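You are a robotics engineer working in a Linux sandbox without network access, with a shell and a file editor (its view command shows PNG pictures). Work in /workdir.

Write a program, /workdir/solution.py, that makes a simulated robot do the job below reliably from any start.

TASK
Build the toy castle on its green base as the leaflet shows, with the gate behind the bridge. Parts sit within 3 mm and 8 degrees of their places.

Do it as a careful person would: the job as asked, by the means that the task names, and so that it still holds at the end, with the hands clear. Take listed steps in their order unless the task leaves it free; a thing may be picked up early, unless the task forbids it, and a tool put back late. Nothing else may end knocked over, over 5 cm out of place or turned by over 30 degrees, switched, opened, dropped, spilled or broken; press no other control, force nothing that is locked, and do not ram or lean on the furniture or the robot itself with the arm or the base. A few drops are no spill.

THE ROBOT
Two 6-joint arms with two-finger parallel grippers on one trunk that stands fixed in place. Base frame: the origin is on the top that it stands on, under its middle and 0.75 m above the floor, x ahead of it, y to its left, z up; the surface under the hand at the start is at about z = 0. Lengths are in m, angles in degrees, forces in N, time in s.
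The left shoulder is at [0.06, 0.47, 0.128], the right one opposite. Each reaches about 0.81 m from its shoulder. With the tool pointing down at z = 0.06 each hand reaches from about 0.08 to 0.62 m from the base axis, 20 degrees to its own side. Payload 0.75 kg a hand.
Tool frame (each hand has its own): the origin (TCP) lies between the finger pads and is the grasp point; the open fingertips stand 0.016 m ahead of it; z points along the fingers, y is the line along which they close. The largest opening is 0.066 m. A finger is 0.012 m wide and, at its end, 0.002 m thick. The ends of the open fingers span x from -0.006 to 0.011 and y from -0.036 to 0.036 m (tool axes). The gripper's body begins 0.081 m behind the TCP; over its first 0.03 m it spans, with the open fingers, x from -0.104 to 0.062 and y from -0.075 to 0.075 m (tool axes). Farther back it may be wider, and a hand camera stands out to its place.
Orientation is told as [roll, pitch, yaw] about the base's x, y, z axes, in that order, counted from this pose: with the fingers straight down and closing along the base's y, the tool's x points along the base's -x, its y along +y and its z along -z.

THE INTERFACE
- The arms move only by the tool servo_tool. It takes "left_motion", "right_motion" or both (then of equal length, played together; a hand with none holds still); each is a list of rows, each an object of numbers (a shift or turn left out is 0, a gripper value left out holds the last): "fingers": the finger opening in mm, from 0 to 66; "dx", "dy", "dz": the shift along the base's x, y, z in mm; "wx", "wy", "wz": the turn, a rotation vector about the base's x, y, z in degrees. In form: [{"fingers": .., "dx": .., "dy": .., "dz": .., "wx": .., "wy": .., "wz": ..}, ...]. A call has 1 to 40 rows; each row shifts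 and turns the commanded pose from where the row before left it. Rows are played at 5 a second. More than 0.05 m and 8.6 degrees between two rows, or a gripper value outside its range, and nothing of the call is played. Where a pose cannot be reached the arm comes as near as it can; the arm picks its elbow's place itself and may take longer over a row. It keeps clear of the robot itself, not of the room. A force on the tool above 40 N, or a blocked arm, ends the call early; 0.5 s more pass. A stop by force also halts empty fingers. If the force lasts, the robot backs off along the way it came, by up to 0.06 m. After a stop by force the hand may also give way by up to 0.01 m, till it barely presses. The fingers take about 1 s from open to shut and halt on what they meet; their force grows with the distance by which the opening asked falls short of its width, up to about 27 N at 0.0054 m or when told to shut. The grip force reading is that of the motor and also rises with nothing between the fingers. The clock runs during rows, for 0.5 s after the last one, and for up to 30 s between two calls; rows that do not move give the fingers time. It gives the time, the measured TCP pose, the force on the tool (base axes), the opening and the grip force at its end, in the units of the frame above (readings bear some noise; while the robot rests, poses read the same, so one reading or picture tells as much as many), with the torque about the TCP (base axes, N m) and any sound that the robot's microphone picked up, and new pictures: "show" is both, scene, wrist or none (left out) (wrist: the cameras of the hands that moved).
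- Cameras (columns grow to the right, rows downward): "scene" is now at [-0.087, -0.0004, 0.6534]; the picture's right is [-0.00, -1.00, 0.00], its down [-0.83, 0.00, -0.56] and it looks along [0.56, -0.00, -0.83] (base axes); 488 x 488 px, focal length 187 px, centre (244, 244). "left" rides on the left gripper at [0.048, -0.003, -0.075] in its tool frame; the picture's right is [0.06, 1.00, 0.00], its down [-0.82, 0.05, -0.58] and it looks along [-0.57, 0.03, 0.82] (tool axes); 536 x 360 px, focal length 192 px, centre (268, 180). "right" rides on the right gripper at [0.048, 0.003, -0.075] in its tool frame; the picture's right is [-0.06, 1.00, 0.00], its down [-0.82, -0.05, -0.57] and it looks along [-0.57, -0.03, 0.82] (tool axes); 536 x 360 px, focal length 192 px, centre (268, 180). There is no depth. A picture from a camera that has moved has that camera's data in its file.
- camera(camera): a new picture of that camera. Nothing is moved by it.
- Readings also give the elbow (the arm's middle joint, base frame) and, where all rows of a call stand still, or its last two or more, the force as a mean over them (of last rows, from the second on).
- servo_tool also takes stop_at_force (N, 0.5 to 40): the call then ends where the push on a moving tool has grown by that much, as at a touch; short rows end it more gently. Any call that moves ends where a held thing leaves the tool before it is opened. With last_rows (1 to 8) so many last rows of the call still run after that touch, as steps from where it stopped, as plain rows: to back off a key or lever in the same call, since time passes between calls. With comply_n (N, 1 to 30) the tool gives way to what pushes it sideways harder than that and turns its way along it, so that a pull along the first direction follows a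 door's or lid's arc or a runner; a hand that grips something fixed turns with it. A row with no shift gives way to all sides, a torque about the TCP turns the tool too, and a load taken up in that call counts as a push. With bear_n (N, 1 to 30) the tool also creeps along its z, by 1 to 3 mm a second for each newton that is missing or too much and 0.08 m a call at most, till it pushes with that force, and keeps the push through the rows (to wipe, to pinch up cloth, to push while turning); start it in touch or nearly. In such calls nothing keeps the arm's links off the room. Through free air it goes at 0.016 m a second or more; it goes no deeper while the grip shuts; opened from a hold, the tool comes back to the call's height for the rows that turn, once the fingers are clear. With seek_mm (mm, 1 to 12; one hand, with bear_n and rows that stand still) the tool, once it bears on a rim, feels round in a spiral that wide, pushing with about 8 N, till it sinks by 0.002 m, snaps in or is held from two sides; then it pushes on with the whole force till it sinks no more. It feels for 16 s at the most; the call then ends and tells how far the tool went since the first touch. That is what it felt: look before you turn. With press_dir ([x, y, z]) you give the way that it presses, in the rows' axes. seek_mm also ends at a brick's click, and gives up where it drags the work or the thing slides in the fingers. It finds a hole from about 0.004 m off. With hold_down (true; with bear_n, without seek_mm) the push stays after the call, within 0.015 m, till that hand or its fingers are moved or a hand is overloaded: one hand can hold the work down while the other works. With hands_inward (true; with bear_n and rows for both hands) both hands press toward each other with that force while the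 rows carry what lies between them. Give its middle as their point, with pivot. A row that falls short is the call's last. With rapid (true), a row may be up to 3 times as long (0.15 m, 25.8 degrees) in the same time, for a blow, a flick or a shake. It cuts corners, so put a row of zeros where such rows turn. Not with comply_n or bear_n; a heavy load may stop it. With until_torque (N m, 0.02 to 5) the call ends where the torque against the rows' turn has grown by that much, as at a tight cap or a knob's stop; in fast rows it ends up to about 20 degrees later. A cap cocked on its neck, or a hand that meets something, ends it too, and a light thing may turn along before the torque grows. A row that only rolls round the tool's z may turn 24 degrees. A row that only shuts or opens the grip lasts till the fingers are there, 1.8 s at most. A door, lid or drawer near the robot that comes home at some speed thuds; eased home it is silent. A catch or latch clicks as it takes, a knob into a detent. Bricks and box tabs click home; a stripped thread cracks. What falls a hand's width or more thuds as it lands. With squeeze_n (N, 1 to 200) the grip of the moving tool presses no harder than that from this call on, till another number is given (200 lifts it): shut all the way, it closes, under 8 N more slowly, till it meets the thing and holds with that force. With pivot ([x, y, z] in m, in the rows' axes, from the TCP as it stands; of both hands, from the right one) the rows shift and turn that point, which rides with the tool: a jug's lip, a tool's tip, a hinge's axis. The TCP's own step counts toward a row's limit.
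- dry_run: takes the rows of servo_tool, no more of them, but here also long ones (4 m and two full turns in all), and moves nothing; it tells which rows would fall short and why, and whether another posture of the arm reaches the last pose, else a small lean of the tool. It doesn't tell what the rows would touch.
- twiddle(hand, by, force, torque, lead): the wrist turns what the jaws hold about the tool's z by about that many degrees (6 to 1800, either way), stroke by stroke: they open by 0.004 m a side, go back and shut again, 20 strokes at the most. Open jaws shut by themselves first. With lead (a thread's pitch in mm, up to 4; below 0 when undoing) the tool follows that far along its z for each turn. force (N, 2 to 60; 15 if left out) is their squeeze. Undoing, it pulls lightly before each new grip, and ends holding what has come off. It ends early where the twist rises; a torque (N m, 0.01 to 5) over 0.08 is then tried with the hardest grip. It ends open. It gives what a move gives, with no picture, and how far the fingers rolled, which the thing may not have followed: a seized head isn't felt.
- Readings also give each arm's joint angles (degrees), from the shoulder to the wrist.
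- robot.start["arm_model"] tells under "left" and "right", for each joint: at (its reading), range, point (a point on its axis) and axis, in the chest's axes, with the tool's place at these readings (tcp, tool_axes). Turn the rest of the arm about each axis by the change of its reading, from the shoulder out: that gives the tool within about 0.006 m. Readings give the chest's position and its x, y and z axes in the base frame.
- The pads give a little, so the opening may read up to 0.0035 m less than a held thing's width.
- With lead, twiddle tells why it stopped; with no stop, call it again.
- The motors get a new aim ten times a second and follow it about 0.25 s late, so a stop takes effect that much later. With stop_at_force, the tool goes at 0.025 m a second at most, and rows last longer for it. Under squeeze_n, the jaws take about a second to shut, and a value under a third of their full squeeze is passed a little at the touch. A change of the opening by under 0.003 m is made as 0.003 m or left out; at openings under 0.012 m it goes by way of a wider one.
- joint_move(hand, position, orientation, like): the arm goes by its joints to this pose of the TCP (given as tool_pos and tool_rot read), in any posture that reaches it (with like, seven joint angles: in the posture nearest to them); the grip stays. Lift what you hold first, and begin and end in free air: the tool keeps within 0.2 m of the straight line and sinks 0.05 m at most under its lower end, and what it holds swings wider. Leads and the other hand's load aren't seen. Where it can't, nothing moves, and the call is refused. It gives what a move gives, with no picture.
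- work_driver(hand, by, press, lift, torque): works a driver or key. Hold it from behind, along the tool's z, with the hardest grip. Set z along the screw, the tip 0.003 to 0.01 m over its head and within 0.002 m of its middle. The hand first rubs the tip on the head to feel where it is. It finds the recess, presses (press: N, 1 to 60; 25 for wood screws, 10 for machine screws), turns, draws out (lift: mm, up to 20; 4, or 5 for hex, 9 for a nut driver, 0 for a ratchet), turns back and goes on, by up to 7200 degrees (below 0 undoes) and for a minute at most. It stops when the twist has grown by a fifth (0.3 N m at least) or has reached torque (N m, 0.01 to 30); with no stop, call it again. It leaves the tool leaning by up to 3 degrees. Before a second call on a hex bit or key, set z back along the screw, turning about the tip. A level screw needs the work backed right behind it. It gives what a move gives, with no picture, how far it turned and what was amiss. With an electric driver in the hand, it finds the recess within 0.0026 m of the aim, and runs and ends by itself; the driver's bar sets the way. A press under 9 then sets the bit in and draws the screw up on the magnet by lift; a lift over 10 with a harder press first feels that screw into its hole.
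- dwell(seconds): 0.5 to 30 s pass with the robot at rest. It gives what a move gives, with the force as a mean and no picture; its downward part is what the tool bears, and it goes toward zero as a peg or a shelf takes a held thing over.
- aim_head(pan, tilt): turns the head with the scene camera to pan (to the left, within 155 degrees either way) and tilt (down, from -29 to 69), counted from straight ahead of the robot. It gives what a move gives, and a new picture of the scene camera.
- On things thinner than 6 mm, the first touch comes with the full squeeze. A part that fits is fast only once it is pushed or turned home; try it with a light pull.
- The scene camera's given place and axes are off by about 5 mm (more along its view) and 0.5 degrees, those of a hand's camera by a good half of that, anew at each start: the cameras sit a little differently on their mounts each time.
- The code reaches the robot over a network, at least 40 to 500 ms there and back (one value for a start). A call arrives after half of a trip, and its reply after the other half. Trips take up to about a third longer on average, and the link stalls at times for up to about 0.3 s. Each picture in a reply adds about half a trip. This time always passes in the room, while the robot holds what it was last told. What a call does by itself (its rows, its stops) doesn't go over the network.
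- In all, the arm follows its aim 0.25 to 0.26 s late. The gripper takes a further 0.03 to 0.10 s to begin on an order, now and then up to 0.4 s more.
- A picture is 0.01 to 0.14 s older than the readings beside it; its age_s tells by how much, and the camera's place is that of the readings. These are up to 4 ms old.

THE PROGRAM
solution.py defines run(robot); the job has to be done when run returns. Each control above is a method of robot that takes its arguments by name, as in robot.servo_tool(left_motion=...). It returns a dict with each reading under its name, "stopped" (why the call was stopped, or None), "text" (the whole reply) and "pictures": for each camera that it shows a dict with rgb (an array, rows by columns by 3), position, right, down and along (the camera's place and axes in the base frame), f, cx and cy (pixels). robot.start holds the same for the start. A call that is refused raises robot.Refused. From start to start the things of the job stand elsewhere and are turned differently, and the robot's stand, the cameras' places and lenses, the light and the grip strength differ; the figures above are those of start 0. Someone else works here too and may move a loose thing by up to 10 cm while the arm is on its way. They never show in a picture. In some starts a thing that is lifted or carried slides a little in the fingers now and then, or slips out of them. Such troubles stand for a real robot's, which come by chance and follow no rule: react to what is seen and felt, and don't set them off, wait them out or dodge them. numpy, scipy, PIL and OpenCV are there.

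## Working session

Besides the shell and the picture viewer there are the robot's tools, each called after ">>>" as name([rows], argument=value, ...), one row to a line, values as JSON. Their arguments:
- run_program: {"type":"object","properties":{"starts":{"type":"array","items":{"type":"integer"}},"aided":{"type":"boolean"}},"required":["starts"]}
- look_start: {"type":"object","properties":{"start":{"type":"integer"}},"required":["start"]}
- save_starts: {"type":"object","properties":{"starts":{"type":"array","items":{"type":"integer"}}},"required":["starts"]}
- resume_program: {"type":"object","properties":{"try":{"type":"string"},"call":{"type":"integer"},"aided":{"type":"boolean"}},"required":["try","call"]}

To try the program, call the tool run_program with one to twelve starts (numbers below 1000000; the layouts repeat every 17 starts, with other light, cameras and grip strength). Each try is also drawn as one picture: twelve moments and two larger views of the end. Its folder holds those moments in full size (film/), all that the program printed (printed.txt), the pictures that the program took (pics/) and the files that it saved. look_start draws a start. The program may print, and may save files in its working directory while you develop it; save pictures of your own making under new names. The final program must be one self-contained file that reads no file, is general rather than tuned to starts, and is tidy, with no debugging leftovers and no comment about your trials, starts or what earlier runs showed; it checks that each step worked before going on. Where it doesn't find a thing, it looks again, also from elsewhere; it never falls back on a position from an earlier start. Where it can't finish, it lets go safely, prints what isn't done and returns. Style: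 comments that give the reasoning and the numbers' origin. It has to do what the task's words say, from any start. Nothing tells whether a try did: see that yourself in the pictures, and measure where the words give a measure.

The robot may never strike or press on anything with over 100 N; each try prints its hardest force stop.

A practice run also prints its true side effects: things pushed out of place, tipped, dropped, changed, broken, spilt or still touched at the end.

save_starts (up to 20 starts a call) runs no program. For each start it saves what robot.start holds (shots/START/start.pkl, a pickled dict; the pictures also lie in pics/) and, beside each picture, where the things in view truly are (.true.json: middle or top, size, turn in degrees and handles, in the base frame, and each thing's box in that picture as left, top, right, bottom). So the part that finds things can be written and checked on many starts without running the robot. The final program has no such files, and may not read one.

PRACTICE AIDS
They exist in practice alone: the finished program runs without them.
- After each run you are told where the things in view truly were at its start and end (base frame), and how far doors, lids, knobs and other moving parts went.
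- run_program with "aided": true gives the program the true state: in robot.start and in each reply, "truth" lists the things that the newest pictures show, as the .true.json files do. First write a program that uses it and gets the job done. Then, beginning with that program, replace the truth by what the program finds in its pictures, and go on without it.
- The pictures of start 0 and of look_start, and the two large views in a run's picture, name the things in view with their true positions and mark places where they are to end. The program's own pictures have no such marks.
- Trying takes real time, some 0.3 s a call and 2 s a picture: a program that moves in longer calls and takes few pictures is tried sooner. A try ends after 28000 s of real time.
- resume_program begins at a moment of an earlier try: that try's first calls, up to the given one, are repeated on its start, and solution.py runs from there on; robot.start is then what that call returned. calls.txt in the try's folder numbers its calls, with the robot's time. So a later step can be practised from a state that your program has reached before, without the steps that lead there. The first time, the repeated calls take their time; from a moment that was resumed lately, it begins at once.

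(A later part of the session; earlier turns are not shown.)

```bash
cd /workdir && python -c "import ast;ast.parse(open('solution.py').read())" && cp solution.py old/final_047.py && sed -n 1,40p solution.py && sed -n 1990,2290p solution.py
```

```text
"""Builds the toy castle on its green base, in the order of the leaflet.

The pegs and slots leave about 1 mm of play, but the arms' readings are off by many times that. So
nothing is done by the readings alone. The program has a model of each part's edges, and fits it to
the hands' pictures: that tells where the parts are, how one sits in the fingers, and what the
readings get wrong. A part is lined up over its place by sight, lowered softly, and looked at once
it is let go. After any trouble the hands are emptied, the castle is checked, what is missing is
searched for, and the work goes on from what is then seen.

From the top down: poses and shapes, the kit and the robot, fitting and searching in pictures, an
arm, the scene, the planning of grips and ways, and the job itself.
"""
import collections
import contextlib
import copy
import functools
import itertools

import cv2
import numpy as np
from scipy.linalg import block_diag
from scipy.spatial import ConvexHull, cKDTree
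from scipy.spatial.transform import Rotation

# ---------------------------------------------------------------------------------------------
# Poses. Lengths are in mm and angles in degrees throughout; a pose is a 4 x 4 matrix.
# ---------------------------------------------------------------------------------------------

UP = np.array([0.0, 0.0, 1.0])


def turn(*rotvec):
    """Rotation matrix of a rotation vector."""
    return cv2.Rodrigues(np.radians(np.array(rotvec, float).reshape(3)))[0]


def rotvec(R):
    return np.degrees(Rotation.from_matrix(R[:3, :3]).as_rotvec())


            if place.part and not self.confirm(place, views):
                wrong.append(place.kind)
        return wrong

    def seat(self, place):
        """The pose to aim at. Pegs and slots have about 1 mm of play, so it follows the parts that
        hold it, as far as it must."""
        T = self.scene.base.T @ place.T
        under = [holder.part.T if holder.part else self.seat(holder) for holder in place.on]
        if place.is_wall():
            slots = [min(carry(tower, SLOTS), key=lambda slot: norm(slot - T[:3, 3])) for tower in under]
            along = (slots[0] - slots[1]) * np.sign((slots[0] - slots[1]) @ T[:3, 0])
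            return pose([*((slots[0] + slots[1]) / 2)[:2], T[2, 3]], yaw=np.degrees(np.arctan2(along[1], along[0])))
        if under:
            aside = (under[0][:3, 3] - T[:3, 3]) * [1, 1, 0]
            twist = offset(T, under[0])[5] / 2 if place.kind == "turret" else 0
            return shifted(T, aside - unit(aside) * min(norm(aside), 0.5)) @ pose(yaw=twist)
        return T

    # Handling

    def approach(self, move):
        """Bring the open fingers round the part, with a look at each stage. They open wider than
        they must where there is room."""
        scene, arm, part, grip = self.scene, move.arm, move.part, move.grip
        expected, others = part.T, [body for body in scene.standing() if body is not part]

        def room(opening):
            return min(clearance(arm.parts(part.T @ grip.T, opening), others), arm.own_gap(part.T @ grip.T, opening))

        self.travel(arm, backed(part.T @ grip.T, grip.back))
        wide = min(grip.opening + WIDER, WIDEST)
        arm.set_fingers(wide if room(wide) > min(8, room(grip.opening) - 0.5) else grip.opening)
        if arm.miss(backed(part.T @ grip.T, grip.back)) > 15:
            scene.look(arm)
        for distance, limit, tolerance in (grip.back, 25, 2), (0, 8, 1.2):
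            if scene.missing() or norm(offset(expected, part.T)) > 12 or room(arm.opening) < 1.5:
                raise Trouble(f"things are not where they were, near the {part.kind}")
            arm.glide(backed(part.T @ grip.T, distance), 15, free=distance > 0)
            view, qualities = scene.look(arm)
            tint = tint_of(part, view, others) if is_standing(part) else 1
            if part in scene.parts and (qualities.get(part, 0) < 0.45 or tint < 0.25):
                scene.forget(part)
            if part not in scene.parts or arm.miss(backed(part.T @ grip.T, distance)) > limit:
                raise Trouble(f"the {part.kind} is not where the fingers are to shut")
            arm.settle(backed(part.T @ grip.T, distance), tolerance)

    def take(self, move):
        """Shut the fingers on the part and lift it."""
        arm, part, grip = move.arm, move.part, move.grip
        self.approach(move)
        arm.set_fingers(0, squeeze_n=ROOF_SQUEEZES[self.roof_slips % 2] if part.kind == "roof" else SQUEEZE)
        if abs(arm.opening - grip.width) > 4.5:  # the pads give by up to 3.5 mm
            arm.set_fingers(grip.opening)
            arm.glide(backed(arm.T, grip.back), 15)
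            raise Trouble(f"the fingers have not shut on the {part.kind} as they should")
        # The pads have centred and squared it; along them it is where it was seen.
        off = offset(np.eye(4), inverse(arm.T) @ part.T @ grip.T) * [1, 0, 1, 0, 1, part.kind == "flag"]
        part.T, part.parent = arm.T @ as_pose(off) @ inverse(grip.T), arm
        arm.held = part
        arm.glide(shifted(arm.T, 30 * UP), 10)

    def put(self, arm, seat, entries, under=()):
        """Lower the held part to the pose that seat() gives, on the things `under` it. The arm is soft:
        where the part lands on a rim, it stays behind its command and presses with only 2 to 4 N."""
        part, scene, hover = arm.held, self.scene, entries[0] + 4
        # A part that has sunk by 7 mm has found its peg or slot. On the table nothing can catch.
        stages, slack = [entry - 7 for entry in entries if entry > 20], 3.5 if entries[0] else 7
        aside, touched = np.zeros(3), {}

        def above(height):
            return shifted(seat(), height * UP + aside) @ inverse(part.T) @ arm.T

        def look():
            view, qualities = scene.look(arm, touched)
            if qualities.get(part, 0) < 0.42:
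                raise Trouble(f"the {part.kind} is not in the fingers as it was")
            for thing in under:  # one that is mostly hidden, and grey against grey, cannot be judged
                in_sight = view.edge_points(thing, [part, *scene.standing()])[3].sum() > 250
                if in_sight and qualities.get(thing, 1) < (0.42 if thing is scene.base else 0.2):
                    raise Trouble(f"the {thing.kind} is not where it was")

        def has_room():
            """Whether the hand, as it holds the part by now, can go down there and open."""
            others = [body for body in scene.standing() if body is not part]
            hands = (arm.parts(above(height), arm.opening + WIDER - 2) for height in (0, hover / 2))
            return min(clearance(hand, others) for hand in hands) > 0.5

        def line_up():
            """Bring it over its place, till a look finds it there."""
            for count in range(4):
                look()
                if not has_room():
                    raise Trouble(f"the {part.kind} has slid too far in the fingers")
                near = count and arm.miss(above(hover)) < 3
                arm.settle(above(hover), 0.9 if count else 2.5, carry(inverse(arm.T), part.T[:3, 3]))
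                if near:
                    break

        def sinks_to(height):
            """Lower it and look. If it is held up but not cocked, draw it a little past the middle."""
            past = np.zeros(3)
            for _ in range(2):
                arm.glide(shifted(above(height), past), 4, free=False)
                look()
                error = offset(shifted(seat(), height * UP), part.T)
                if error[2] < slack or norm(error[3:5]) > 6:
                    break
                past = -np.clip(error[:3], -1.5, 1.5) * [1, 1, 0]
            return error[2] < slack and norm(error[3:5]) < slack

        def slides_home():
            arm.glide(above(0), 4, free=False)
            return arm.T[2, 3] - above(0)[2, 3] < 7

        self.travel(arm, above(hover + 15))
        for attempt in range(TRIES):
            line_up()
            caught = next((height for height in stages or [0] if not sinks_to(height)), None)
            if caught is None and (not stages or slides_home()):
                return
            # The pictures may be off by most of a mm. A wall that has met a tower's shoulder is raised
            # at that end, and is next aimed away from it. Other misses are not told apart.
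            if len(stages) > 1 and caught == stages[0]:
                aside = aside + 0.7 * np.tanh(offset(seat(), part.T)[3:] @ seat()[:3, 1] / 2) * seat()[:3, 0]
            else:
                aside = aside / 2 + self.chance.normal(0, 0.08 * (attempt + 1), 3) * [1, 1, 0]
            touched[scene.base] = spread((1.5, 1.5, 0.02, 0.02, 0.02, 0.7))
            # Cocked on a peg, it would take that along. So it is righted as it rises, where there is room.
            rise = max(0, Body(seat(), part.shape).lowest() + hover + 8 - part.lowest())
            arm.glide(above(hover + 8) if has_room() else shifted(arm.T, rise * UP), 10, free=False)
        raise Trouble(f"the {part.kind} does not go in")

    def let_go(self, arm, floor=0.0):
        """Open the fingers, so that the part sinks the last bit to this height, and draw them back."""
        part, grip = arm.held, grip_of(arm)
        arm.set_fingers(grip.opening)
        part.T, part.parent, arm.held = settled(part.kind, part.T, floor), None, None
        arm.glide(backed(arm.T, grip.back), 15)

    def set_down(self, arm, T):
        part = arm.held
        self.put(arm, lambda: T, [0])
        self.let_go(arm)
        self.scene.look(arm, {part: 4 * self.scene.doubt(part)})

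    def feel_down(self, arm):
        """For a part that cannot be made out in the fingers, or has no good place to go: lower the
        hand, over a free spot if it can be, until it stays behind its command, and let go."""
        part, scene = arm.held, self.scene
        with contextlib.suppress(*self.mishaps):
            spot = next(stands[0].T for stands in self.planner.free_stands(part, [np.eye(4)], scene.base) if stands)
            self.travel(arm, pose([*spot[:2, 3], 130], arm.T[:3, :3]))
        goal = arm.T
        with contextlib.suppress(*self.mishaps):
            while arm.T[2, 3] - goal[2, 3] < 5 and clearance(arm.parts(goal, WIDEST), scene.obstacles(arm)) > 8:
                goal = shifted(goal, -5 * UP)
                arm.glide(goal, 5, free=False)
        scene.forget(part)
        self.let_go(arm)

    def choose(self, place):
        """The next move toward filling this place, and whether it ends there. Like parts are
        shared out among the places that are left so that all of them come easiest."""
        scene, planner = self.scene, self.planner
        for part in sorted(scene.parts, key=lambda part: -part.middle()[2]):
            if not part.parent and (not is_standing(part) or part.gap(scene.base) < 10):  # it has fallen
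                start = Stand(scene, part, part.T)
                move = planner.detour(start)
                return move.cost > 30 and planner.make_room(start, self.built()) or move, False
        places = [other for other in self.places if other.kind == place.kind and not other.part]
        starts = [Stand(scene, part, part.T) for part in scene.parts if part.kind == place.kind and not part.parent]
        ends = [[Stand(scene, starts[0].part, self.seat(other) @ twin, other.entries[0] + 20)
                 for twin in twins(place.kind)] for other in places]
        moves = [[planner.move(start, stands) for stands in ends] for start in starts]
        costs = [[min(move.cost, 15) for move in row] for row in moves]
        shares = itertools.permutations(range(len(starts)))
        first = min(shares, key=lambda share: sum(costs[n][m] for m, n in enumerate(share[:len(places)])))[0]
        if costs[first][0] < 15:
            return moves[first][0], True
        return planner.make_room(starts[first], []) or planner.detour(starts[first], ends[0]), False

    def is_allowed(self, move):
        """Ask the robot about both ends of a move before a part is touched."""
        self.make_way(move.arm)
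        move.arm.set_fingers(move.grip.opening)
        return all(move.arm.can_reach([shifted(T, 30 * UP), shifted(T, -2 * UP), backed(T, move.grip.back)])
                   for T in (move.part.T @ move.grip.T, move.goal @ move.grip.T))

    def fill(self, place):
        """One move toward filling this place."""
        for _ in range(TRIES):
            move, direct = self.choose(place)
            if move.cost == np.inf or self.is_allowed(move):
                break
            self.planner.tried[move.part, move.arm, move.grip] += 10
        if move.cost == np.inf:
            self.scene.forget(move.part)  # it may be a chance likeness, or lie otherwise than it seemed
            raise Trouble(f"no way is found to take the {move.part.kind}")
        arm, part = move.arm, move.part
        twin = inverse(self.seat(place)) @ move.goal
        self.planner.tried[part, arm, move.grip] += 1
        self.reopen(part)
        self.take(move)
        if direct:
            under = [self.scene.base, *(holder.part for holder in place.on)]
            self.put(arm, lambda: self.seat(place) @ twin, place.entries, under)
            if part.kind == "tower":  # pushed outward on their studs, towers leave the walls 1 mm more room
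                arm.glide(shifted(arm.T, 0.5 * UP - 3 * part.T[:3, 0]), 1, free=False)
            self.let_go(arm, place.T[2, 3])
            self.install(part, place)
            if not self.confirm(place, [self.scene.look(arm, {part: spread(JOSTLED)})[0]]):
                raise Trouble(f"the {part.kind} has not stayed in its place")
        else:
            self.scene.look(arm)
            self.set_down(arm, move.goal)

    # The whole

    def unload(self, arm):
        """Set down what this hand holds, or note that it has slipped out."""
        scene, part = self.scene, arm.held
        self.roof_slips += part.kind == "roof"
        arm.set_fingers(0)
        if arm.opening < 1:
            scene.forget(part)
            arm.held = None
        elif scene.look(arm)[1].get(part, 0) < 0.5:
            self.feel_down(arm)
        elif norm(offset(part.T, settled(part.kind, part.T))) < 5:  # it has slid back onto the table
            self.let_go(arm)
        elif self.unloading is part or (T := self.planner.resting_place(arm)) is None:
            self.feel_down(arm)
        else:
            self.unloading = part  # should this fail, it is not tried twice
            self.set_down(arm, T)
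        self.unloading = None

    def free_hands(self):
        """Leave nothing in the hands, and take them aside."""
        for arm in self.arms:
            arm.anchor()
            if arm.held:
                self.unload(arm)
        for arm in sorted(self.arms, key=lambda arm: abs(arm.T[1, 3])):
            self.park(arm)

    def step(self, shaken):
        """Do the next thing that is to be done, and return whether there was any. After a trouble,
        nothing is taken for granted."""
        scene = self.scene
        if shaken:
            self.free_hands()
            if scene.base:
                scene.follow_base()
            else:
                self.survey()
            scene.find_leaflet()
            if self.built():
                with contextlib.suppress(NotFound):  # a part that is not known may hide others
                    self.take_stock()
                self.inspect()
        self.take_stock()
        if place := next((place for place in self.places if not place.part), None):
            self.fill(place)
        elif wrong := self.inspect():
            raise Trouble(f"out of place: {', '.join(wrong)}")
        else:
            self.free_hands()
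        return bool(place)

    def give_up(self):
        """Leave nothing in the hands. If there is no better way, a part goes down where it is."""
        with contextlib.suppress(*self.mishaps):
            self.free_hands()
        for arm in self.arms:
            with contextlib.suppress(*self.mishaps):
                if arm.held:
                    self.feel_down(arm)
                    self.park(arm)
        print("Not done:", ", ".join(place.kind for place in self.places if not place.part) or "the last check")

    def build(self, shaken=True):
        troubles = collections.Counter()  # by the number of parts that are in place
        for _ in range(STEPS):
            try:
                if not self.step(shaken):
                    print("The castle is built.")
                    return
                shaken = False
            except Exception as trouble:  # whatever it is, the hands must not be left as they are
                print(f"Trouble: {trouble}.")
                shaken = True
                troubles[len(self.built())] += 3 if isinstance(trouble, NotFound) else 1
                if max(troubles.values()) > PATIENCE:
                    break
        self.give_up()


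def run(robot):
    Job(robot).build()
```

>>> run_program(starts=[158,159,160,161,162,163,164,165,166,167,168,169])

```text
start 158: the program ran to its end; ended at 837 s after 592 calls; force stops 0; side effects: none; picture: runs/047_start158/film.png
truly, at the start (base frame, m): castle base middle [0.342, 0.012, 0.013], turned -90.0 degrees; grey tower middle [0.152, 0.168, 0.035], turned -79.0 degrees; cream turret middle [0.283, 0.21, 0.035], turned -68.0 degrees; brown roof middle [0.323, -0.201, 0.05], turned -81.0 degrees; grey tower middle [0.177, 0.295, 0.035], turned 22.0 degrees; cream turret middle [0.334, 0.294, 0.035], turned -92.0 degrees; brown roof middle [0.435, -0.296, 0.05], turned -80.0 degrees; grey tower middle [0.257, 0.403, 0.035], turned 168.0 degrees; cream turret middle [0.393, 0.408, 0.035], turned -74.0 degrees; brown roof middle [0.395, -0.459, 0.05], turned -80.0 degrees; beige gate middle [0.11, -0.121, 0.029], turned -61.0 degrees; grey battlement middle [0.205, -0.307, 0.029], turned -91.0 degrees; grey battlement middle [0.261, -0.41, 0.029], turned -73.0 degrees; white keep middle [0.443, 0.207, 0.07], turned -81.0 degrees; red flag middle [0.414, 0.3, 0.035], turned -90.0 degrees; brown bridge middle [0.42, -0.182, 0.009], turned -90.0 degrees
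truly, at the end (base frame, m): castle base middle [0.342, 0.013, 0.013], turned -90.0 degrees; grey tower middle [0.302, 0.083, 0.047], turned -91.0 degrees; cream turret middle [0.299, -0.06, 0.109], turned -91.0 degrees; brown roof middle [0.3, 0.086, 0.169], turned 180.0 degrees; grey tower middle [0.424, 0.012, 0.047], turned 150.0 degrees; cream turret middle [0.3, 0.086, 0.109], turned -151.0 degrees; brown roof middle [0.428, 0.012, 0.169], turned -120.0 degrees; grey tower middle [0.302, -0.058, 0.047], turned 29.0 degrees; cream turret middle [0.428, 0.012, 0.109], turned -90.0 degrees; brown roof middle [0.299, -0.06, 0.169], turned -120.0 degrees; beige gate middle [0.299, 0.013, 0.041], turned -90.0 degrees; grey battlement middle [0.364, 0.049, 0.041], turned -30.0 degrees; grey battlement middle [0.364, -0.024, 0.041], turned 29.0 degrees; white keep middle [0.342, 0.012, 0.082], turned -150.0 degrees; red flag middle [0.342, 0.003, 0.175], turned -90.0 degrees; brown bridge middle [0.262, 0.013, 0.021], turned 90.0 degrees
The castle is built.

start 159: the program ran to its end; ended at 914 s after 566 calls; force stops 0; side effects: none; picture: runs/047_start159/film.png
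truly, at the start (base frame, m): castle base middle [0.355, 0.015, 0.013], turned -91.0 degrees; grey tower middle [0.174, 0.18, 0.035], turned -97.0 degrees; cream turret middle [0.349, 0.231, 0.035], turned -94.0 degrees; brown roof middle [0.335, -0.209, 0.05], turned -61.0 degrees; grey tower middle [0.245, 0.281, 0.035], turned 40.0 degrees; cream turret middle [0.356, 0.337, 0.035], turned -104.0 degrees; brown roof middle [0.354, -0.333, 0.05], turned -69.0 degrees; grey tower middle [0.25, 0.4, 0.035], turned 171.0 degrees; cream turret middle [0.355, 0.44, 0.035], turned -93.0 degrees; brown roof middle [0.307, -0.47, 0.05], turned -74.0 degrees; beige gate middle [0.161, -0.185, 0.029], turned -71.0 degrees; grey battlement middle [0.099, -0.241, 0.029], turned -102.0 degrees; grey battlement middle [0.165, -0.337, 0.029], turned -102.0 degrees; white keep middle [0.444, 0.218, 0.07], turned -104.0 degrees; red flag middle [0.451, 0.316, 0.035], turned -86.0 degrees; brown bridge middle [0.452, -0.195, 0.009], turned -85.0 degrees
truly, at the end (base frame, m): castle base middle [0.356, 0.014, 0.013], turned -91.0 degrees; grey tower middle [0.316, 0.084, 0.047], turned -91.0 degrees; cream turret middle [0.312, -0.059, 0.109], turned -151.0 degrees; brown roof middle [0.441, 0.012, 0.169], turned -120.0 degrees; grey tower middle [0.315, -0.056, 0.047], turned 29.0 degrees; cream turret middle [0.314, 0.087, 0.109], turned -91.0 degrees; brown roof middle [0.314, 0.087, 0.169], turned -121.0 degrees; grey tower middle [0.437, 0.013, 0.047], turned 149.0 degrees; cream turret middle [0.441, 0.012, 0.109], turned -90.0 degrees; brown roof middle [0.312, -0.06, 0.169], turned -121.0 degrees; beige gate middle [0.314, 0.014, 0.041], turned -91.0 degrees;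 grey battlement middle [0.376, -0.024, 0.041], turned -151.0 degrees; grey battlement middle [0.378, 0.05, 0.041], turned -31.0 degrees; white keep middle [0.356, 0.013, 0.082], turned -91.0 degrees; red flag middle [0.356, 0.004, 0.175], turned -91.0 degrees; brown bridge middle [0.277, 0.015, 0.021], turned -91.0 degrees
The castle is built.

start 160: the program ran to its end; ended at 1024 s after 576 calls; force stops 0; side effects: none; picture: runs/047_start160/film.png
truly, at the start (base frame, m): castle base middle [0.349, 0.008, 0.013], turned -92.0 degrees; grey tower middle [0.143, 0.118, 0.035], turned -72.0 degrees; cream turret middle [0.262, 0.219, 0.035], turned -114.0 degrees; brown roof middle [0.33, -0.218, 0.05], turned -83.0 degrees; grey tower middle [0.142, 0.229, 0.035], turned 55.0 degrees; cream turret middle [0.331, 0.319, 0.035], turned -82.0 degrees; brown roof middle [0.388, -0.331, 0.05], turned -87.0 degrees; grey tower middle [0.239, 0.312, 0.035], turned 164.0 degrees; cream turret middle [0.364, 0.399, 0.035], turned -82.0 degrees; brown roof middle [0.332, -0.447, 0.05], turned -94.0 degrees; beige gate middle [0.145, -0.131, 0.029], turned -120.0 degrees; grey battlement middle [0.256, -0.234, 0.029], turned -100.0 degrees; grey battlement middle [0.222, -0.39, 0.029], turned -121.0 degrees; white keep middle [0.431, 0.199, 0.07], turned -108.0 degrees; red flag middle [0.52, 0.2, 0.035], turned -115.0 degrees; brown bridge middle [0.429, -0.197, 0.009], turned -94.0 degrees
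truly, at the end (base frame, m): castle base middle [0.349, 0.008, 0.013], turned -92.0 degrees; grey tower middle [0.311, 0.079, 0.047], turned -92.0 degrees; cream turret middle [0.309, 0.082, 0.109], turned -32.0 degrees; brown roof middle [0.31, 0.082, 0.169], turned -2.0 degrees; grey tower middle [0.307, -0.061, 0.047], turned 28.0 degrees; cream turret middle [0.305, -0.064, 0.109], turned 28.0 degrees; brown roof middle [0.435, 0.006, 0.169], turned 58.0 degrees; grey tower middle [0.43, 0.006, 0.047], turned 147.0 degrees; cream turret middle [0.434, 0.006, 0.109], turned -92.0 degrees; brown roof middle [0.305, -0.064, 0.169], turned 59.0 degrees; beige gate middle [0.307, 0.009, 0.041], turned -91.0 degrees; grey battlement middle [0.369, -0.03, 0.041], turned -151.0 degrees; grey battlement middle [0.371, 0.045, 0.041], turned -32.0 degrees; white keep middle [0.349, 0.008, 0.082], turned -91.0 degrees; red flag middle [0.349, -0.001, 0.175], turned -91.0 degrees; brown bridge middle [0.269, 0.01, 0.021], turned 89.0 degrees
Trouble: the tower is not where the fingers are to shut.
The castle is built.

start 161: the program ran to its end; ended at 878 s after 604 calls; force stops 0; side effects: none; picture: runs/047_start161/film.png
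truly, at the start (base frame, m): castle base middle [0.311, 0.013, 0.013], turned -88.0 degrees; grey tower middle [0.22, 0.221, 0.035], turned -74.0 degrees; cream turret middle [0.319, 0.22, 0.035], turned -76.0 degrees; brown roof middle [0.344, -0.209, 0.05], turned -64.0 degrees; grey tower middle [0.203, 0.315, 0.035], turned 21.0 degrees; cream turret middle [0.324, 0.32, 0.035], turned -109.0 degrees; brown roof middle [0.334, -0.326, 0.05], turned -82.0 degrees; grey tower middle [0.216, 0.447, 0.035], turned 140.0 degrees; cream turret middle [0.437, 0.419, 0.035], turned -105.0 degrees; brown roof middle [0.359, -0.473, 0.05], turned -56.0 degrees; beige gate middle [0.145, -0.135, 0.029], turned -115.0 degrees; grey battlement middle [0.151, -0.275, 0.029], turned -90.0 degrees; grey battlement middle [0.202, -0.442, 0.029], turned -105.0 degrees; white keep middle [0.425, 0.217, 0.07], turned -81.0 degrees; red flag middle [0.43, 0.286, 0.035], turned -79.0 degrees; brown bridge middle [0.438, -0.175, 0.009], turned -90.0 degrees
truly, at the end (base frame, m): castle base middle [0.312, 0.012, 0.013], turned -88.0 degrees; grey tower middle [0.269, 0.081, 0.047], turned -88.0 degrees; cream turret middle [0.397, 0.014, 0.109], turned 92.0 degrees; brown roof middle [0.398, 0.013, 0.169], turned -118.0 degrees; grey tower middle [0.274, -0.06, 0.047], turned 32.0 degrees; cream turret middle [0.266, 0.084, 0.109], turned -28.0 degrees; brown roof middle [0.271, -0.064, 0.169], turned -118.0 degrees; grey tower middle [0.393, 0.014, 0.047], turned 152.0 degrees; cream turret middle [0.272, -0.064, 0.109], turned 152.0 degrees; brown roof middle [0.266, 0.084, 0.169], turned -58.0 degrees; beige gate middle [0.269, 0.009, 0.041], turned -88.0 degrees; grey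 battlement middle [0.334, -0.025, 0.041], turned -148.0 degrees; grey battlement middle [0.331, 0.049, 0.041], turned -28.0 degrees; white keep middle [0.312, 0.012, 0.082], turned -88.0 degrees; red flag middle [0.312, 0.003, 0.175], turned -87.0 degrees; brown bridge middle [0.232, 0.009, 0.021], turned -88.0 degrees
The castle is built.

start 162: the program ran to its end; ended at 828 s after 590 calls; force stops 0; side effects: none; picture: runs/047_start162/film.png
truly, at the start (base frame, m): castle base middle [0.319, 0.014, 0.013], turned -92.0 degrees; grey tower middle [0.255, 0.225, 0.035], turned -98.0 degrees; cream turret middle [0.339, 0.217, 0.035], turned -91.0 degrees; brown roof middle [0.331, -0.221, 0.05], turned -72.0 degrees; grey tower middle [0.125, 0.278, 0.035], turned 3.0 degrees; cream turret middle [0.351, 0.305, 0.035], turned -77.0 degrees; brown roof middle [0.323, -0.332, 0.05], turned -60.0 degrees; grey tower middle [0.234, 0.387, 0.035], turned 151.0 degrees; cream turret middle [0.472, 0.398, 0.035], turned -95.0 degrees; brown roof middle [0.298, -0.451, 0.05], turned -66.0 degrees; beige gate middle [0.185, -0.178, 0.029], turned -93.0 degrees; grey battlement middle [0.153, -0.287, 0.029], turned -58.0 degrees; grey battlement middle [0.195, -0.433, 0.029], turned -77.0 degrees; white keep middle [0.432, 0.217, 0.07], turned -88.0 degrees; red flag middle [0.519, 0.265, 0.035], turned -96.0 degrees; brown bridge middle [0.431, -0.184, 0.009], turned -96.0 degrees
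truly, at the end (base frame, m): castle base middle [0.319, 0.014, 0.013], turned -92.0 degrees; grey tower middle [0.281, 0.085, 0.047], turned -92.0 degrees; cream turret middle [0.273, -0.059, 0.109], turned -153.0 degrees; brown roof middle [0.28, 0.089, 0.169], turned -122.0 degrees; grey tower middle [0.4, 0.01, 0.047], turned 148.0 degrees; cream turret middle [0.404, 0.009, 0.109], turned -93.0 degrees; brown roof middle [0.273, -0.059, 0.169], turned -122.0 degrees; grey tower middle [0.276, -0.055, 0.047], turned 27.0 degrees; cream turret middle [0.279, 0.088, 0.109], turned 148.0 degrees; brown roof middle [0.403, 0.009, 0.169], turned -123.0 degrees; beige gate middle [0.277, 0.016, 0.041], turned -92.0 degrees; grey battlement middle [0.339, -0.024, 0.041], turned 28.0 degrees; grey battlement middle [0.341, 0.05, 0.041], turned -32.0 degrees; white keep middle [0.319, 0.013, 0.082], turned -153.0 degrees; red flag middle [0.318, 0.005, 0.175], turned -92.0 degrees; brown bridge middle [0.239, 0.016, 0.021], turned -92.0 degrees
The castle is built.

start 163: the program ran to its end; ended at 936 s after 589 calls; force stops 0; side effects: none; picture: runs/047_start163/film.png
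truly, at the start (base frame, m): castle base middle [0.301, 0.015, 0.013], turned -93.0 degrees; grey tower middle [0.225, 0.213, 0.035], turned -82.0 degrees; cream turret middle [0.314, 0.215, 0.035], turned -96.0 degrees; brown roof middle [0.317, -0.212, 0.05], turned -76.0 degrees; grey tower middle [0.226, 0.301, 0.035], turned -4.0 degrees; cream turret middle [0.347, 0.3, 0.035], turned -72.0 degrees; brown roof middle [0.319, -0.332, 0.05], turned -60.0 degrees; grey tower middle [0.21, 0.416, 0.035], turned 117.0 degrees; cream turret middle [0.343, 0.417, 0.035], turned -77.0 degrees; brown roof middle [0.451, -0.46, 0.05], turned -94.0 degrees; beige gate middle [0.104, -0.096, 0.029], turned -112.0 degrees; grey battlement middle [0.224, -0.207, 0.029], turned -69.0 degrees; grey battlement middle [0.199, -0.34, 0.029], turned -84.0 degrees; white keep middle [0.437, 0.217, 0.07], turned -98.0 degrees; red flag middle [0.419, 0.293, 0.035], turned -86.0 degrees; brown bridge middle [0.421, -0.227, 0.009], turned -84.0 degrees
truly, at the end (base frame, m): castle base middle [0.301, 0.015, 0.013], turned -93.0 degrees; grey tower middle [0.263, 0.087, 0.047], turned -93.0 degrees; cream turret middle [0.385, 0.011, 0.109], turned 87.0 degrees; brown roof middle [0.385, 0.012, 0.169], turned -3.0 degrees; grey tower middle [0.382, 0.012, 0.047], turned 147.0 degrees; cream turret middle [0.254, -0.056, 0.109], turned -153.0 degrees; brown roof middle [0.254, -0.056, 0.169], turned -123.0 degrees; grey tower middle [0.257, -0.053, 0.047], turned 27.0 degrees; cream turret middle [0.262, 0.091, 0.109], turned 147.0 degrees; brown roof middle [0.262, 0.092, 0.169], turned -123.0 degrees; beige gate middle [0.258, 0.018, 0.041], turned -93.0 degrees; grey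 battlement middle [0.319, -0.023, 0.041], turned -153.0 degrees; grey battlement middle [0.324, 0.051, 0.041], turned -33.0 degrees; white keep middle [0.3, 0.016, 0.082], turned -153.0 degrees; red flag middle [0.3, 0.006, 0.175], turned -92.0 degrees; brown bridge middle [0.22, 0.019, 0.021], turned 87.0 degrees
Trouble: the turret is not where the fingers are to shut.
The castle is built.

start 164: the program ran to its end; ended at 875 s after 592 calls; force stops 0; side effects: none; picture: runs/047_start164/film.png
truly, at the start (base frame, m): castle base middle [0.352, 0.013, 0.013], turned -90.0 degrees; grey tower middle [0.164, 0.116, 0.035], turned -65.0 degrees; cream turret middle [0.291, 0.215, 0.035], turned -61.0 degrees; brown roof middle [0.318, -0.212, 0.05], turned -55.0 degrees; grey tower middle [0.174, 0.275, 0.035], turned 50.0 degrees; cream turret middle [0.334, 0.316, 0.035], turned -103.0 degrees; brown roof middle [0.323, -0.332, 0.05], turned -60.0 degrees; grey tower middle [0.251, 0.438, 0.035], turned 147.0 degrees; cream turret middle [0.367, 0.421, 0.035], turned -79.0 degrees; brown roof middle [0.43, -0.465, 0.05], turned -32.0 degrees; beige gate middle [0.127, -0.137, 0.029], turned -56.0 degrees; grey battlement middle [0.224, -0.242, 0.029], turned -72.0 degrees; grey battlement middle [0.176, -0.357, 0.029], turned -68.0 degrees; white keep middle [0.419, 0.219, 0.07], turned -108.0 degrees; red flag middle [0.518, 0.254, 0.035], turned -63.0 degrees; brown bridge middle [0.466, -0.183, 0.009], turned -117.0 degrees
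truly, at the end (base frame, m): castle base middle [0.353, 0.012, 0.013], turned -90.0 degrees; grey tower middle [0.313, 0.082, 0.047], turned -90.0 degrees; cream turret middle [0.311, -0.06, 0.109], turned -90.0 degrees; brown roof middle [0.31, 0.086, 0.169], turned -120.0 degrees; grey tower middle [0.434, 0.012, 0.047], turned 150.0 degrees; cream turret middle [0.311, 0.086, 0.109], turned -30.0 degrees; brown roof middle [0.311, -0.06, 0.169], turned -120.0 degrees; grey tower middle [0.312, -0.057, 0.047], turned 30.0 degrees; cream turret middle [0.438, 0.012, 0.109], turned -90.0 degrees; brown roof middle [0.439, 0.012, 0.169], turned -59.0 degrees; beige gate middle [0.311, 0.013, 0.041], turned -90.0 degrees; grey battlement middle [0.374, -0.025, 0.041], turned -150.0 degrees; grey battlement middle [0.374, 0.049, 0.041], turned -31.0 degrees; white keep middle [0.354, 0.012, 0.082], turned -90.0 degrees; red flag middle [0.353, 0.003, 0.175], turned -89.0 degrees; brown bridge middle [0.272, 0.013, 0.021], turned -90.0 degrees
The castle is built.

start 165: the program ran to its end; ended at 775 s after 543 calls; force stops 0; side effects: none; picture: runs/047_start165/film.png
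truly, at the start (base frame, m): castle base middle [0.312, 0.013, 0.013], turned -92.0 degrees; grey tower middle [0.233, 0.216, 0.035], turned -94.0 degrees; cream turret middle [0.346, 0.221, 0.035], turned -101.0 degrees; brown roof middle [0.306, -0.212, 0.05], turned -49.0 degrees; grey tower middle [0.13, 0.295, 0.035], turned 12.0 degrees; cream turret middle [0.353, 0.309, 0.035], turned -113.0 degrees; brown roof middle [0.447, -0.33, 0.05], turned -38.0 degrees; grey tower middle [0.251, 0.32, 0.035], turned -178.0 degrees; cream turret middle [0.47, 0.382, 0.035], turned -53.0 degrees; brown roof middle [0.366, -0.452, 0.05], turned -34.0 degrees; beige gate middle [0.108, -0.109, 0.029], turned -126.0 degrees; grey battlement middle [0.173, -0.215, 0.029], turned -116.0 degrees; grey battlement middle [0.233, -0.421, 0.029], turned -58.0 degrees; white keep middle [0.46, 0.204, 0.07], turned -94.0 degrees; red flag middle [0.489, 0.278, 0.035], turned -98.0 degrees; brown bridge middle [0.414, -0.21, 0.009], turned -111.0 degrees
truly, at the end (base frame, m): castle base middle [0.312, 0.013, 0.013], turned -92.0 degrees; grey tower middle [0.274, 0.084, 0.047], turned -92.0 degrees; cream turret middle [0.397, 0.009, 0.109], turned 88.0 degrees; brown roof middle [0.272, 0.089, 0.169], turned -122.0 degrees; grey tower middle [0.393, 0.01, 0.047], turned 148.0 degrees; cream turret middle [0.268, -0.06, 0.109], turned 28.0 degrees; brown roof middle [0.397, 0.01, 0.169], turned -62.0 degrees; grey tower middle [0.27, -0.057, 0.047], turned 28.0 degrees; cream turret middle [0.272, 0.088, 0.109], turned 88.0 degrees; brown roof middle [0.268, -0.06, 0.169], turned -61.0 degrees; beige gate middle [0.27, 0.015, 0.041], turned -92.0 degrees; grey battlement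 middle [0.333, -0.025, 0.041], turned -151.0 degrees; grey battlement middle [0.334, 0.048, 0.041], turned -32.0 degrees; white keep middle [0.312, 0.012, 0.082], turned -152.0 degrees; red flag middle [0.311, 0.003, 0.175], turned -92.0 degrees; brown bridge middle [0.232, 0.016, 0.021], turned -92.0 degrees
The castle is built.

start 166: the program ran to its end; ended at 940 s after 536 calls; force stops 0; side effects: none; picture: runs/047_start166/film.png
truly, at the start (base frame, m): castle base middle [0.363, 0.015, 0.013], turned -89.0 degrees; grey tower middle [0.177, 0.192, 0.035], turned -85.0 degrees; cream turret middle [0.283, 0.212, 0.035], turned -95.0 degrees; brown roof middle [0.35, -0.204, 0.05], turned -77.0 degrees; grey tower middle [0.144, 0.306, 0.035], turned -5.0 degrees; cream turret middle [0.301, 0.334, 0.035], turned -92.0 degrees; brown roof middle [0.332, -0.328, 0.05], turned -74.0 degrees; grey tower middle [0.208, 0.435, 0.035], turned 143.0 degrees; cream turret middle [0.432, 0.443, 0.035], turned -100.0 degrees; brown roof middle [0.305, -0.458, 0.05], turned -64.0 degrees; beige gate middle [0.169, -0.144, 0.029], turned -117.0 degrees; grey battlement middle [0.119, -0.296, 0.029], turned -73.0 degrees; grey battlement middle [0.176, -0.345, 0.029], turned -89.0 degrees; white keep middle [0.479, 0.221, 0.07], turned -117.0 degrees; red flag middle [0.375, 0.273, 0.035], turned -98.0 degrees; brown bridge middle [0.472, -0.208, 0.009], turned -101.0 degrees
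truly, at the end (base frame, m): castle base middle [0.363, 0.015, 0.013], turned -89.0 degrees; grey tower middle [0.321, 0.084, 0.047], turned -89.0 degrees; cream turret middle [0.319, 0.087, 0.109], turned -29.0 degrees; brown roof middle [0.319, 0.087, 0.169], turned -179.0 degrees; grey tower middle [0.444, 0.017, 0.047], turned 152.0 degrees; cream turret middle [0.322, -0.059, 0.109], turned 32.0 degrees; brown roof middle [0.448, 0.017, 0.169], turned 61.0 degrees; grey tower middle [0.324, -0.056, 0.047], turned 33.0 degrees; cream turret middle [0.448, 0.017, 0.109], turned -148.0 degrees; brown roof middle [0.321, -0.059, 0.169], turned -119.0 degrees; beige gate middle [0.32, 0.014, 0.041], turned -89.0 degrees; grey battlement middle [0.385, -0.021, 0.041], turned -150.0 degrees; grey battlement middle [0.384, 0.051, 0.041], turned -28.0 degrees; white keep middle [0.363, 0.015, 0.082], turned -148.0 degrees; red flag middle [0.363, 0.006, 0.175], turned -88.0 degrees; brown bridge middle [0.284, 0.013, 0.021], turned -89.0 degrees
The castle is built.

start 167: the program ran to its end; ended at 1041 s after 601 calls; force stops 0; side effects: none; picture: runs/047_start167/film.png
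truly, at the start (base frame, m): castle base middle [0.352, 0.008, 0.013], turned -91.0 degrees; grey tower middle [0.143, 0.133, 0.035], turned -65.0 degrees; cream turret middle [0.273, 0.213, 0.035], turned -109.0 degrees; brown roof middle [0.323, -0.22, 0.05], turned -60.0 degrees; grey tower middle [0.14, 0.247, 0.035], turned 49.0 degrees; cream turret middle [0.331, 0.313, 0.035], turned -64.0 degrees; brown roof middle [0.323, -0.332, 0.05], turned -60.0 degrees; grey tower middle [0.139, 0.34, 0.035], turned 147.0 degrees; cream turret middle [0.246, 0.45, 0.035], turned -86.0 degrees; brown roof middle [0.314, -0.453, 0.05], turned -40.0 degrees; beige gate middle [0.161, -0.155, 0.029], turned -93.0 degrees; grey battlement middle [0.097, -0.224, 0.029], turned -111.0 degrees; grey battlement middle [0.205, -0.458, 0.029], turned -56.0 degrees; white keep middle [0.465, 0.217, 0.07], turned -106.0 degrees; red flag middle [0.473, 0.305, 0.035], turned -70.0 degrees; brown bridge middle [0.459, -0.195, 0.009], turned -90.0 degrees
truly, at the end (base frame, m): castle base middle [0.352, 0.008, 0.013], turned -91.0 degrees; grey tower middle [0.311, -0.061, 0.047], turned 29.0 degrees; cream turret middle [0.437, 0.007, 0.109], turned 89.0 degrees; brown roof middle [0.311, 0.081, 0.169], turned -122.0 degrees; grey tower middle [0.433, 0.007, 0.047], turned 149.0 degrees; cream turret middle [0.309, -0.064, 0.109], turned -151.0 degrees; brown roof middle [0.31, -0.064, 0.169], turned -121.0 degrees; grey tower middle [0.313, 0.079, 0.047], turned -91.0 degrees; cream turret middle [0.311, 0.082, 0.109], turned -31.0 degrees; brown roof middle [0.437, 0.007, 0.169], turned -62.0 degrees; beige gate middle [0.31, 0.009, 0.041], turned -91.0 degrees; grey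 battlement middle [0.373, -0.029, 0.041], turned -151.0 degrees; grey battlement middle [0.375, 0.044, 0.041], turned -31.0 degrees; white keep middle [0.352, 0.008, 0.082], turned -151.0 degrees; red flag middle [0.353, -0.002, 0.175], turned -91.0 degrees; brown bridge middle [0.272, 0.009, 0.021], turned -92.0 degrees
Trouble: the tower is not where the fingers are to shut.
The castle is built.

start 168: the program ran to its end; ended at 925 s after 636 calls; force stops 0; side effects: none; picture: runs/047_start168/film.png
truly, at the start (base frame, m): castle base middle [0.33, 0.015, 0.013], turned -90.0 degrees; grey tower middle [0.238, 0.214, 0.035], turned -88.0 degrees; cream turret middle [0.354, 0.221, 0.035], turned -95.0 degrees; brown roof middle [0.321, -0.203, 0.05], turned -46.0 degrees; grey tower middle [0.16, 0.318, 0.035], turned 28.0 degrees; cream turret middle [0.296, 0.313, 0.035], turned -52.0 degrees; brown roof middle [0.335, -0.329, 0.05], turned -81.0 degrees; grey tower middle [0.231, 0.456, 0.035], turned 152.0 degrees; cream turret middle [0.401, 0.397, 0.035], turned -121.0 degrees; brown roof middle [0.335, -0.458, 0.05], turned -76.0 degrees; beige gate middle [0.166, -0.1, 0.029], turned -85.0 degrees; grey battlement middle [0.171, -0.24, 0.029], turned -113.0 degrees; grey battlement middle [0.24, -0.437, 0.029], turned -55.0 degrees; white keep middle [0.447, 0.207, 0.07], turned -95.0 degrees; red flag middle [0.408, 0.289, 0.035], turned -96.0 degrees; brown bridge middle [0.423, -0.179, 0.009], turned -95.0 degrees
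truly, at the end (base frame, m): castle base middle [0.331, 0.015, 0.013], turned -91.0 degrees; grey tower middle [0.291, 0.085, 0.047], turned -91.0 degrees; cream turret middle [0.287, -0.058, 0.109], turned -151.0 degrees; brown roof middle [0.289, 0.09, 0.169], turned 59.0 degrees; grey tower middle [0.412, 0.014, 0.047], turned 149.0 degrees; cream turret middle [0.288, 0.089, 0.109], turned 29.0 degrees; brown roof middle [0.416, 0.015, 0.169], turned 60.0 degrees; grey tower middle [0.29, -0.055, 0.047], turned 29.0 degrees; cream turret middle [0.416, 0.014, 0.109], turned -150.0 degrees; brown roof middle [0.287, -0.058, 0.169], turned 60.0 degrees; beige gate middle [0.289, 0.015, 0.041], turned -91.0 degrees; grey battlement middle [0.352, -0.022, 0.041], turned -150.0 degrees; grey battlement middle [0.353, 0.05, 0.041], turned -31.0 degrees; white keep middle [0.331, 0.015, 0.082], turned -91.0 degrees; red flag middle [0.331, 0.005, 0.175], turned -90.0 degrees; brown bridge middle [0.251, 0.016, 0.021], turned 90.0 degrees
Trouble: the turret is not where the fingers are to shut.
The castle is built.

start 169: the program ran to its end; ended at 959 s after 566 calls; force stops 0; side effects: none; picture: runs/047_start169/film.png
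truly, at the start (base frame, m): castle base middle [0.326, 0.009, 0.013], turned -93.0 degrees; grey tower middle [0.22, 0.213, 0.035], turned -94.0 degrees; cream turret middle [0.336, 0.22, 0.035], turned -83.0 degrees; brown roof middle [0.328, -0.204, 0.05], turned -72.0 degrees; grey tower middle [0.169, 0.316, 0.035], turned 29.0 degrees; cream turret middle [0.329, 0.333, 0.035], turned -111.0 degrees; brown roof middle [0.3, -0.325, 0.05], turned -68.0 degrees; grey tower middle [0.246, 0.431, 0.035], turned 147.0 degrees; cream turret middle [0.475, 0.358, 0.035], turned -100.0 degrees; brown roof middle [0.393, -0.45, 0.05], turned -80.0 degrees; beige gate middle [0.166, -0.096, 0.029], turned -100.0 degrees; grey battlement middle [0.159, -0.272, 0.029], turned -55.0 degrees; grey battlement middle [0.203, -0.461, 0.029], turned -57.0 degrees; white keep middle [0.507, 0.149, 0.07], turned -97.0 degrees; red flag middle [0.43, 0.202, 0.035], turned -104.0 degrees; brown bridge middle [0.464, -0.197, 0.009], turned -105.0 degrees
truly, at the end (base frame, m): castle base middle [0.327, 0.008, 0.013], turned -93.0 degrees; grey tower middle [0.289, 0.08, 0.047], turned -93.0 degrees; cream turret middle [0.281, -0.063, 0.109], turned -153.0 degrees; brown roof middle [0.411, 0.005, 0.169], turned 177.0 degrees; grey tower middle [0.407, 0.004, 0.047], turned 148.0 degrees; cream turret middle [0.287, 0.083, 0.109], turned -93.0 degrees; brown roof middle [0.28, -0.062, 0.169], turned -125.0 degrees; grey tower middle [0.283, -0.06, 0.047], turned 27.0 degrees; cream turret middle [0.411, 0.004, 0.109], turned -92.0 degrees; brown roof middle [0.287, 0.083, 0.169], turned -123.0 degrees; beige gate middle [0.284, 0.009, 0.041], turned -93.0 degrees; grey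 battlement middle [0.346, -0.029, 0.041], turned 27.0 degrees; grey battlement middle [0.349, 0.044, 0.041], turned -33.0 degrees; white keep middle [0.327, 0.008, 0.082], turned -93.0 degrees; red flag middle [0.326, -0.001, 0.175], turned -93.0 degrees; brown bridge middle [0.246, 0.013, 0.021], turned -92.0 degrees
The castle is built.
```

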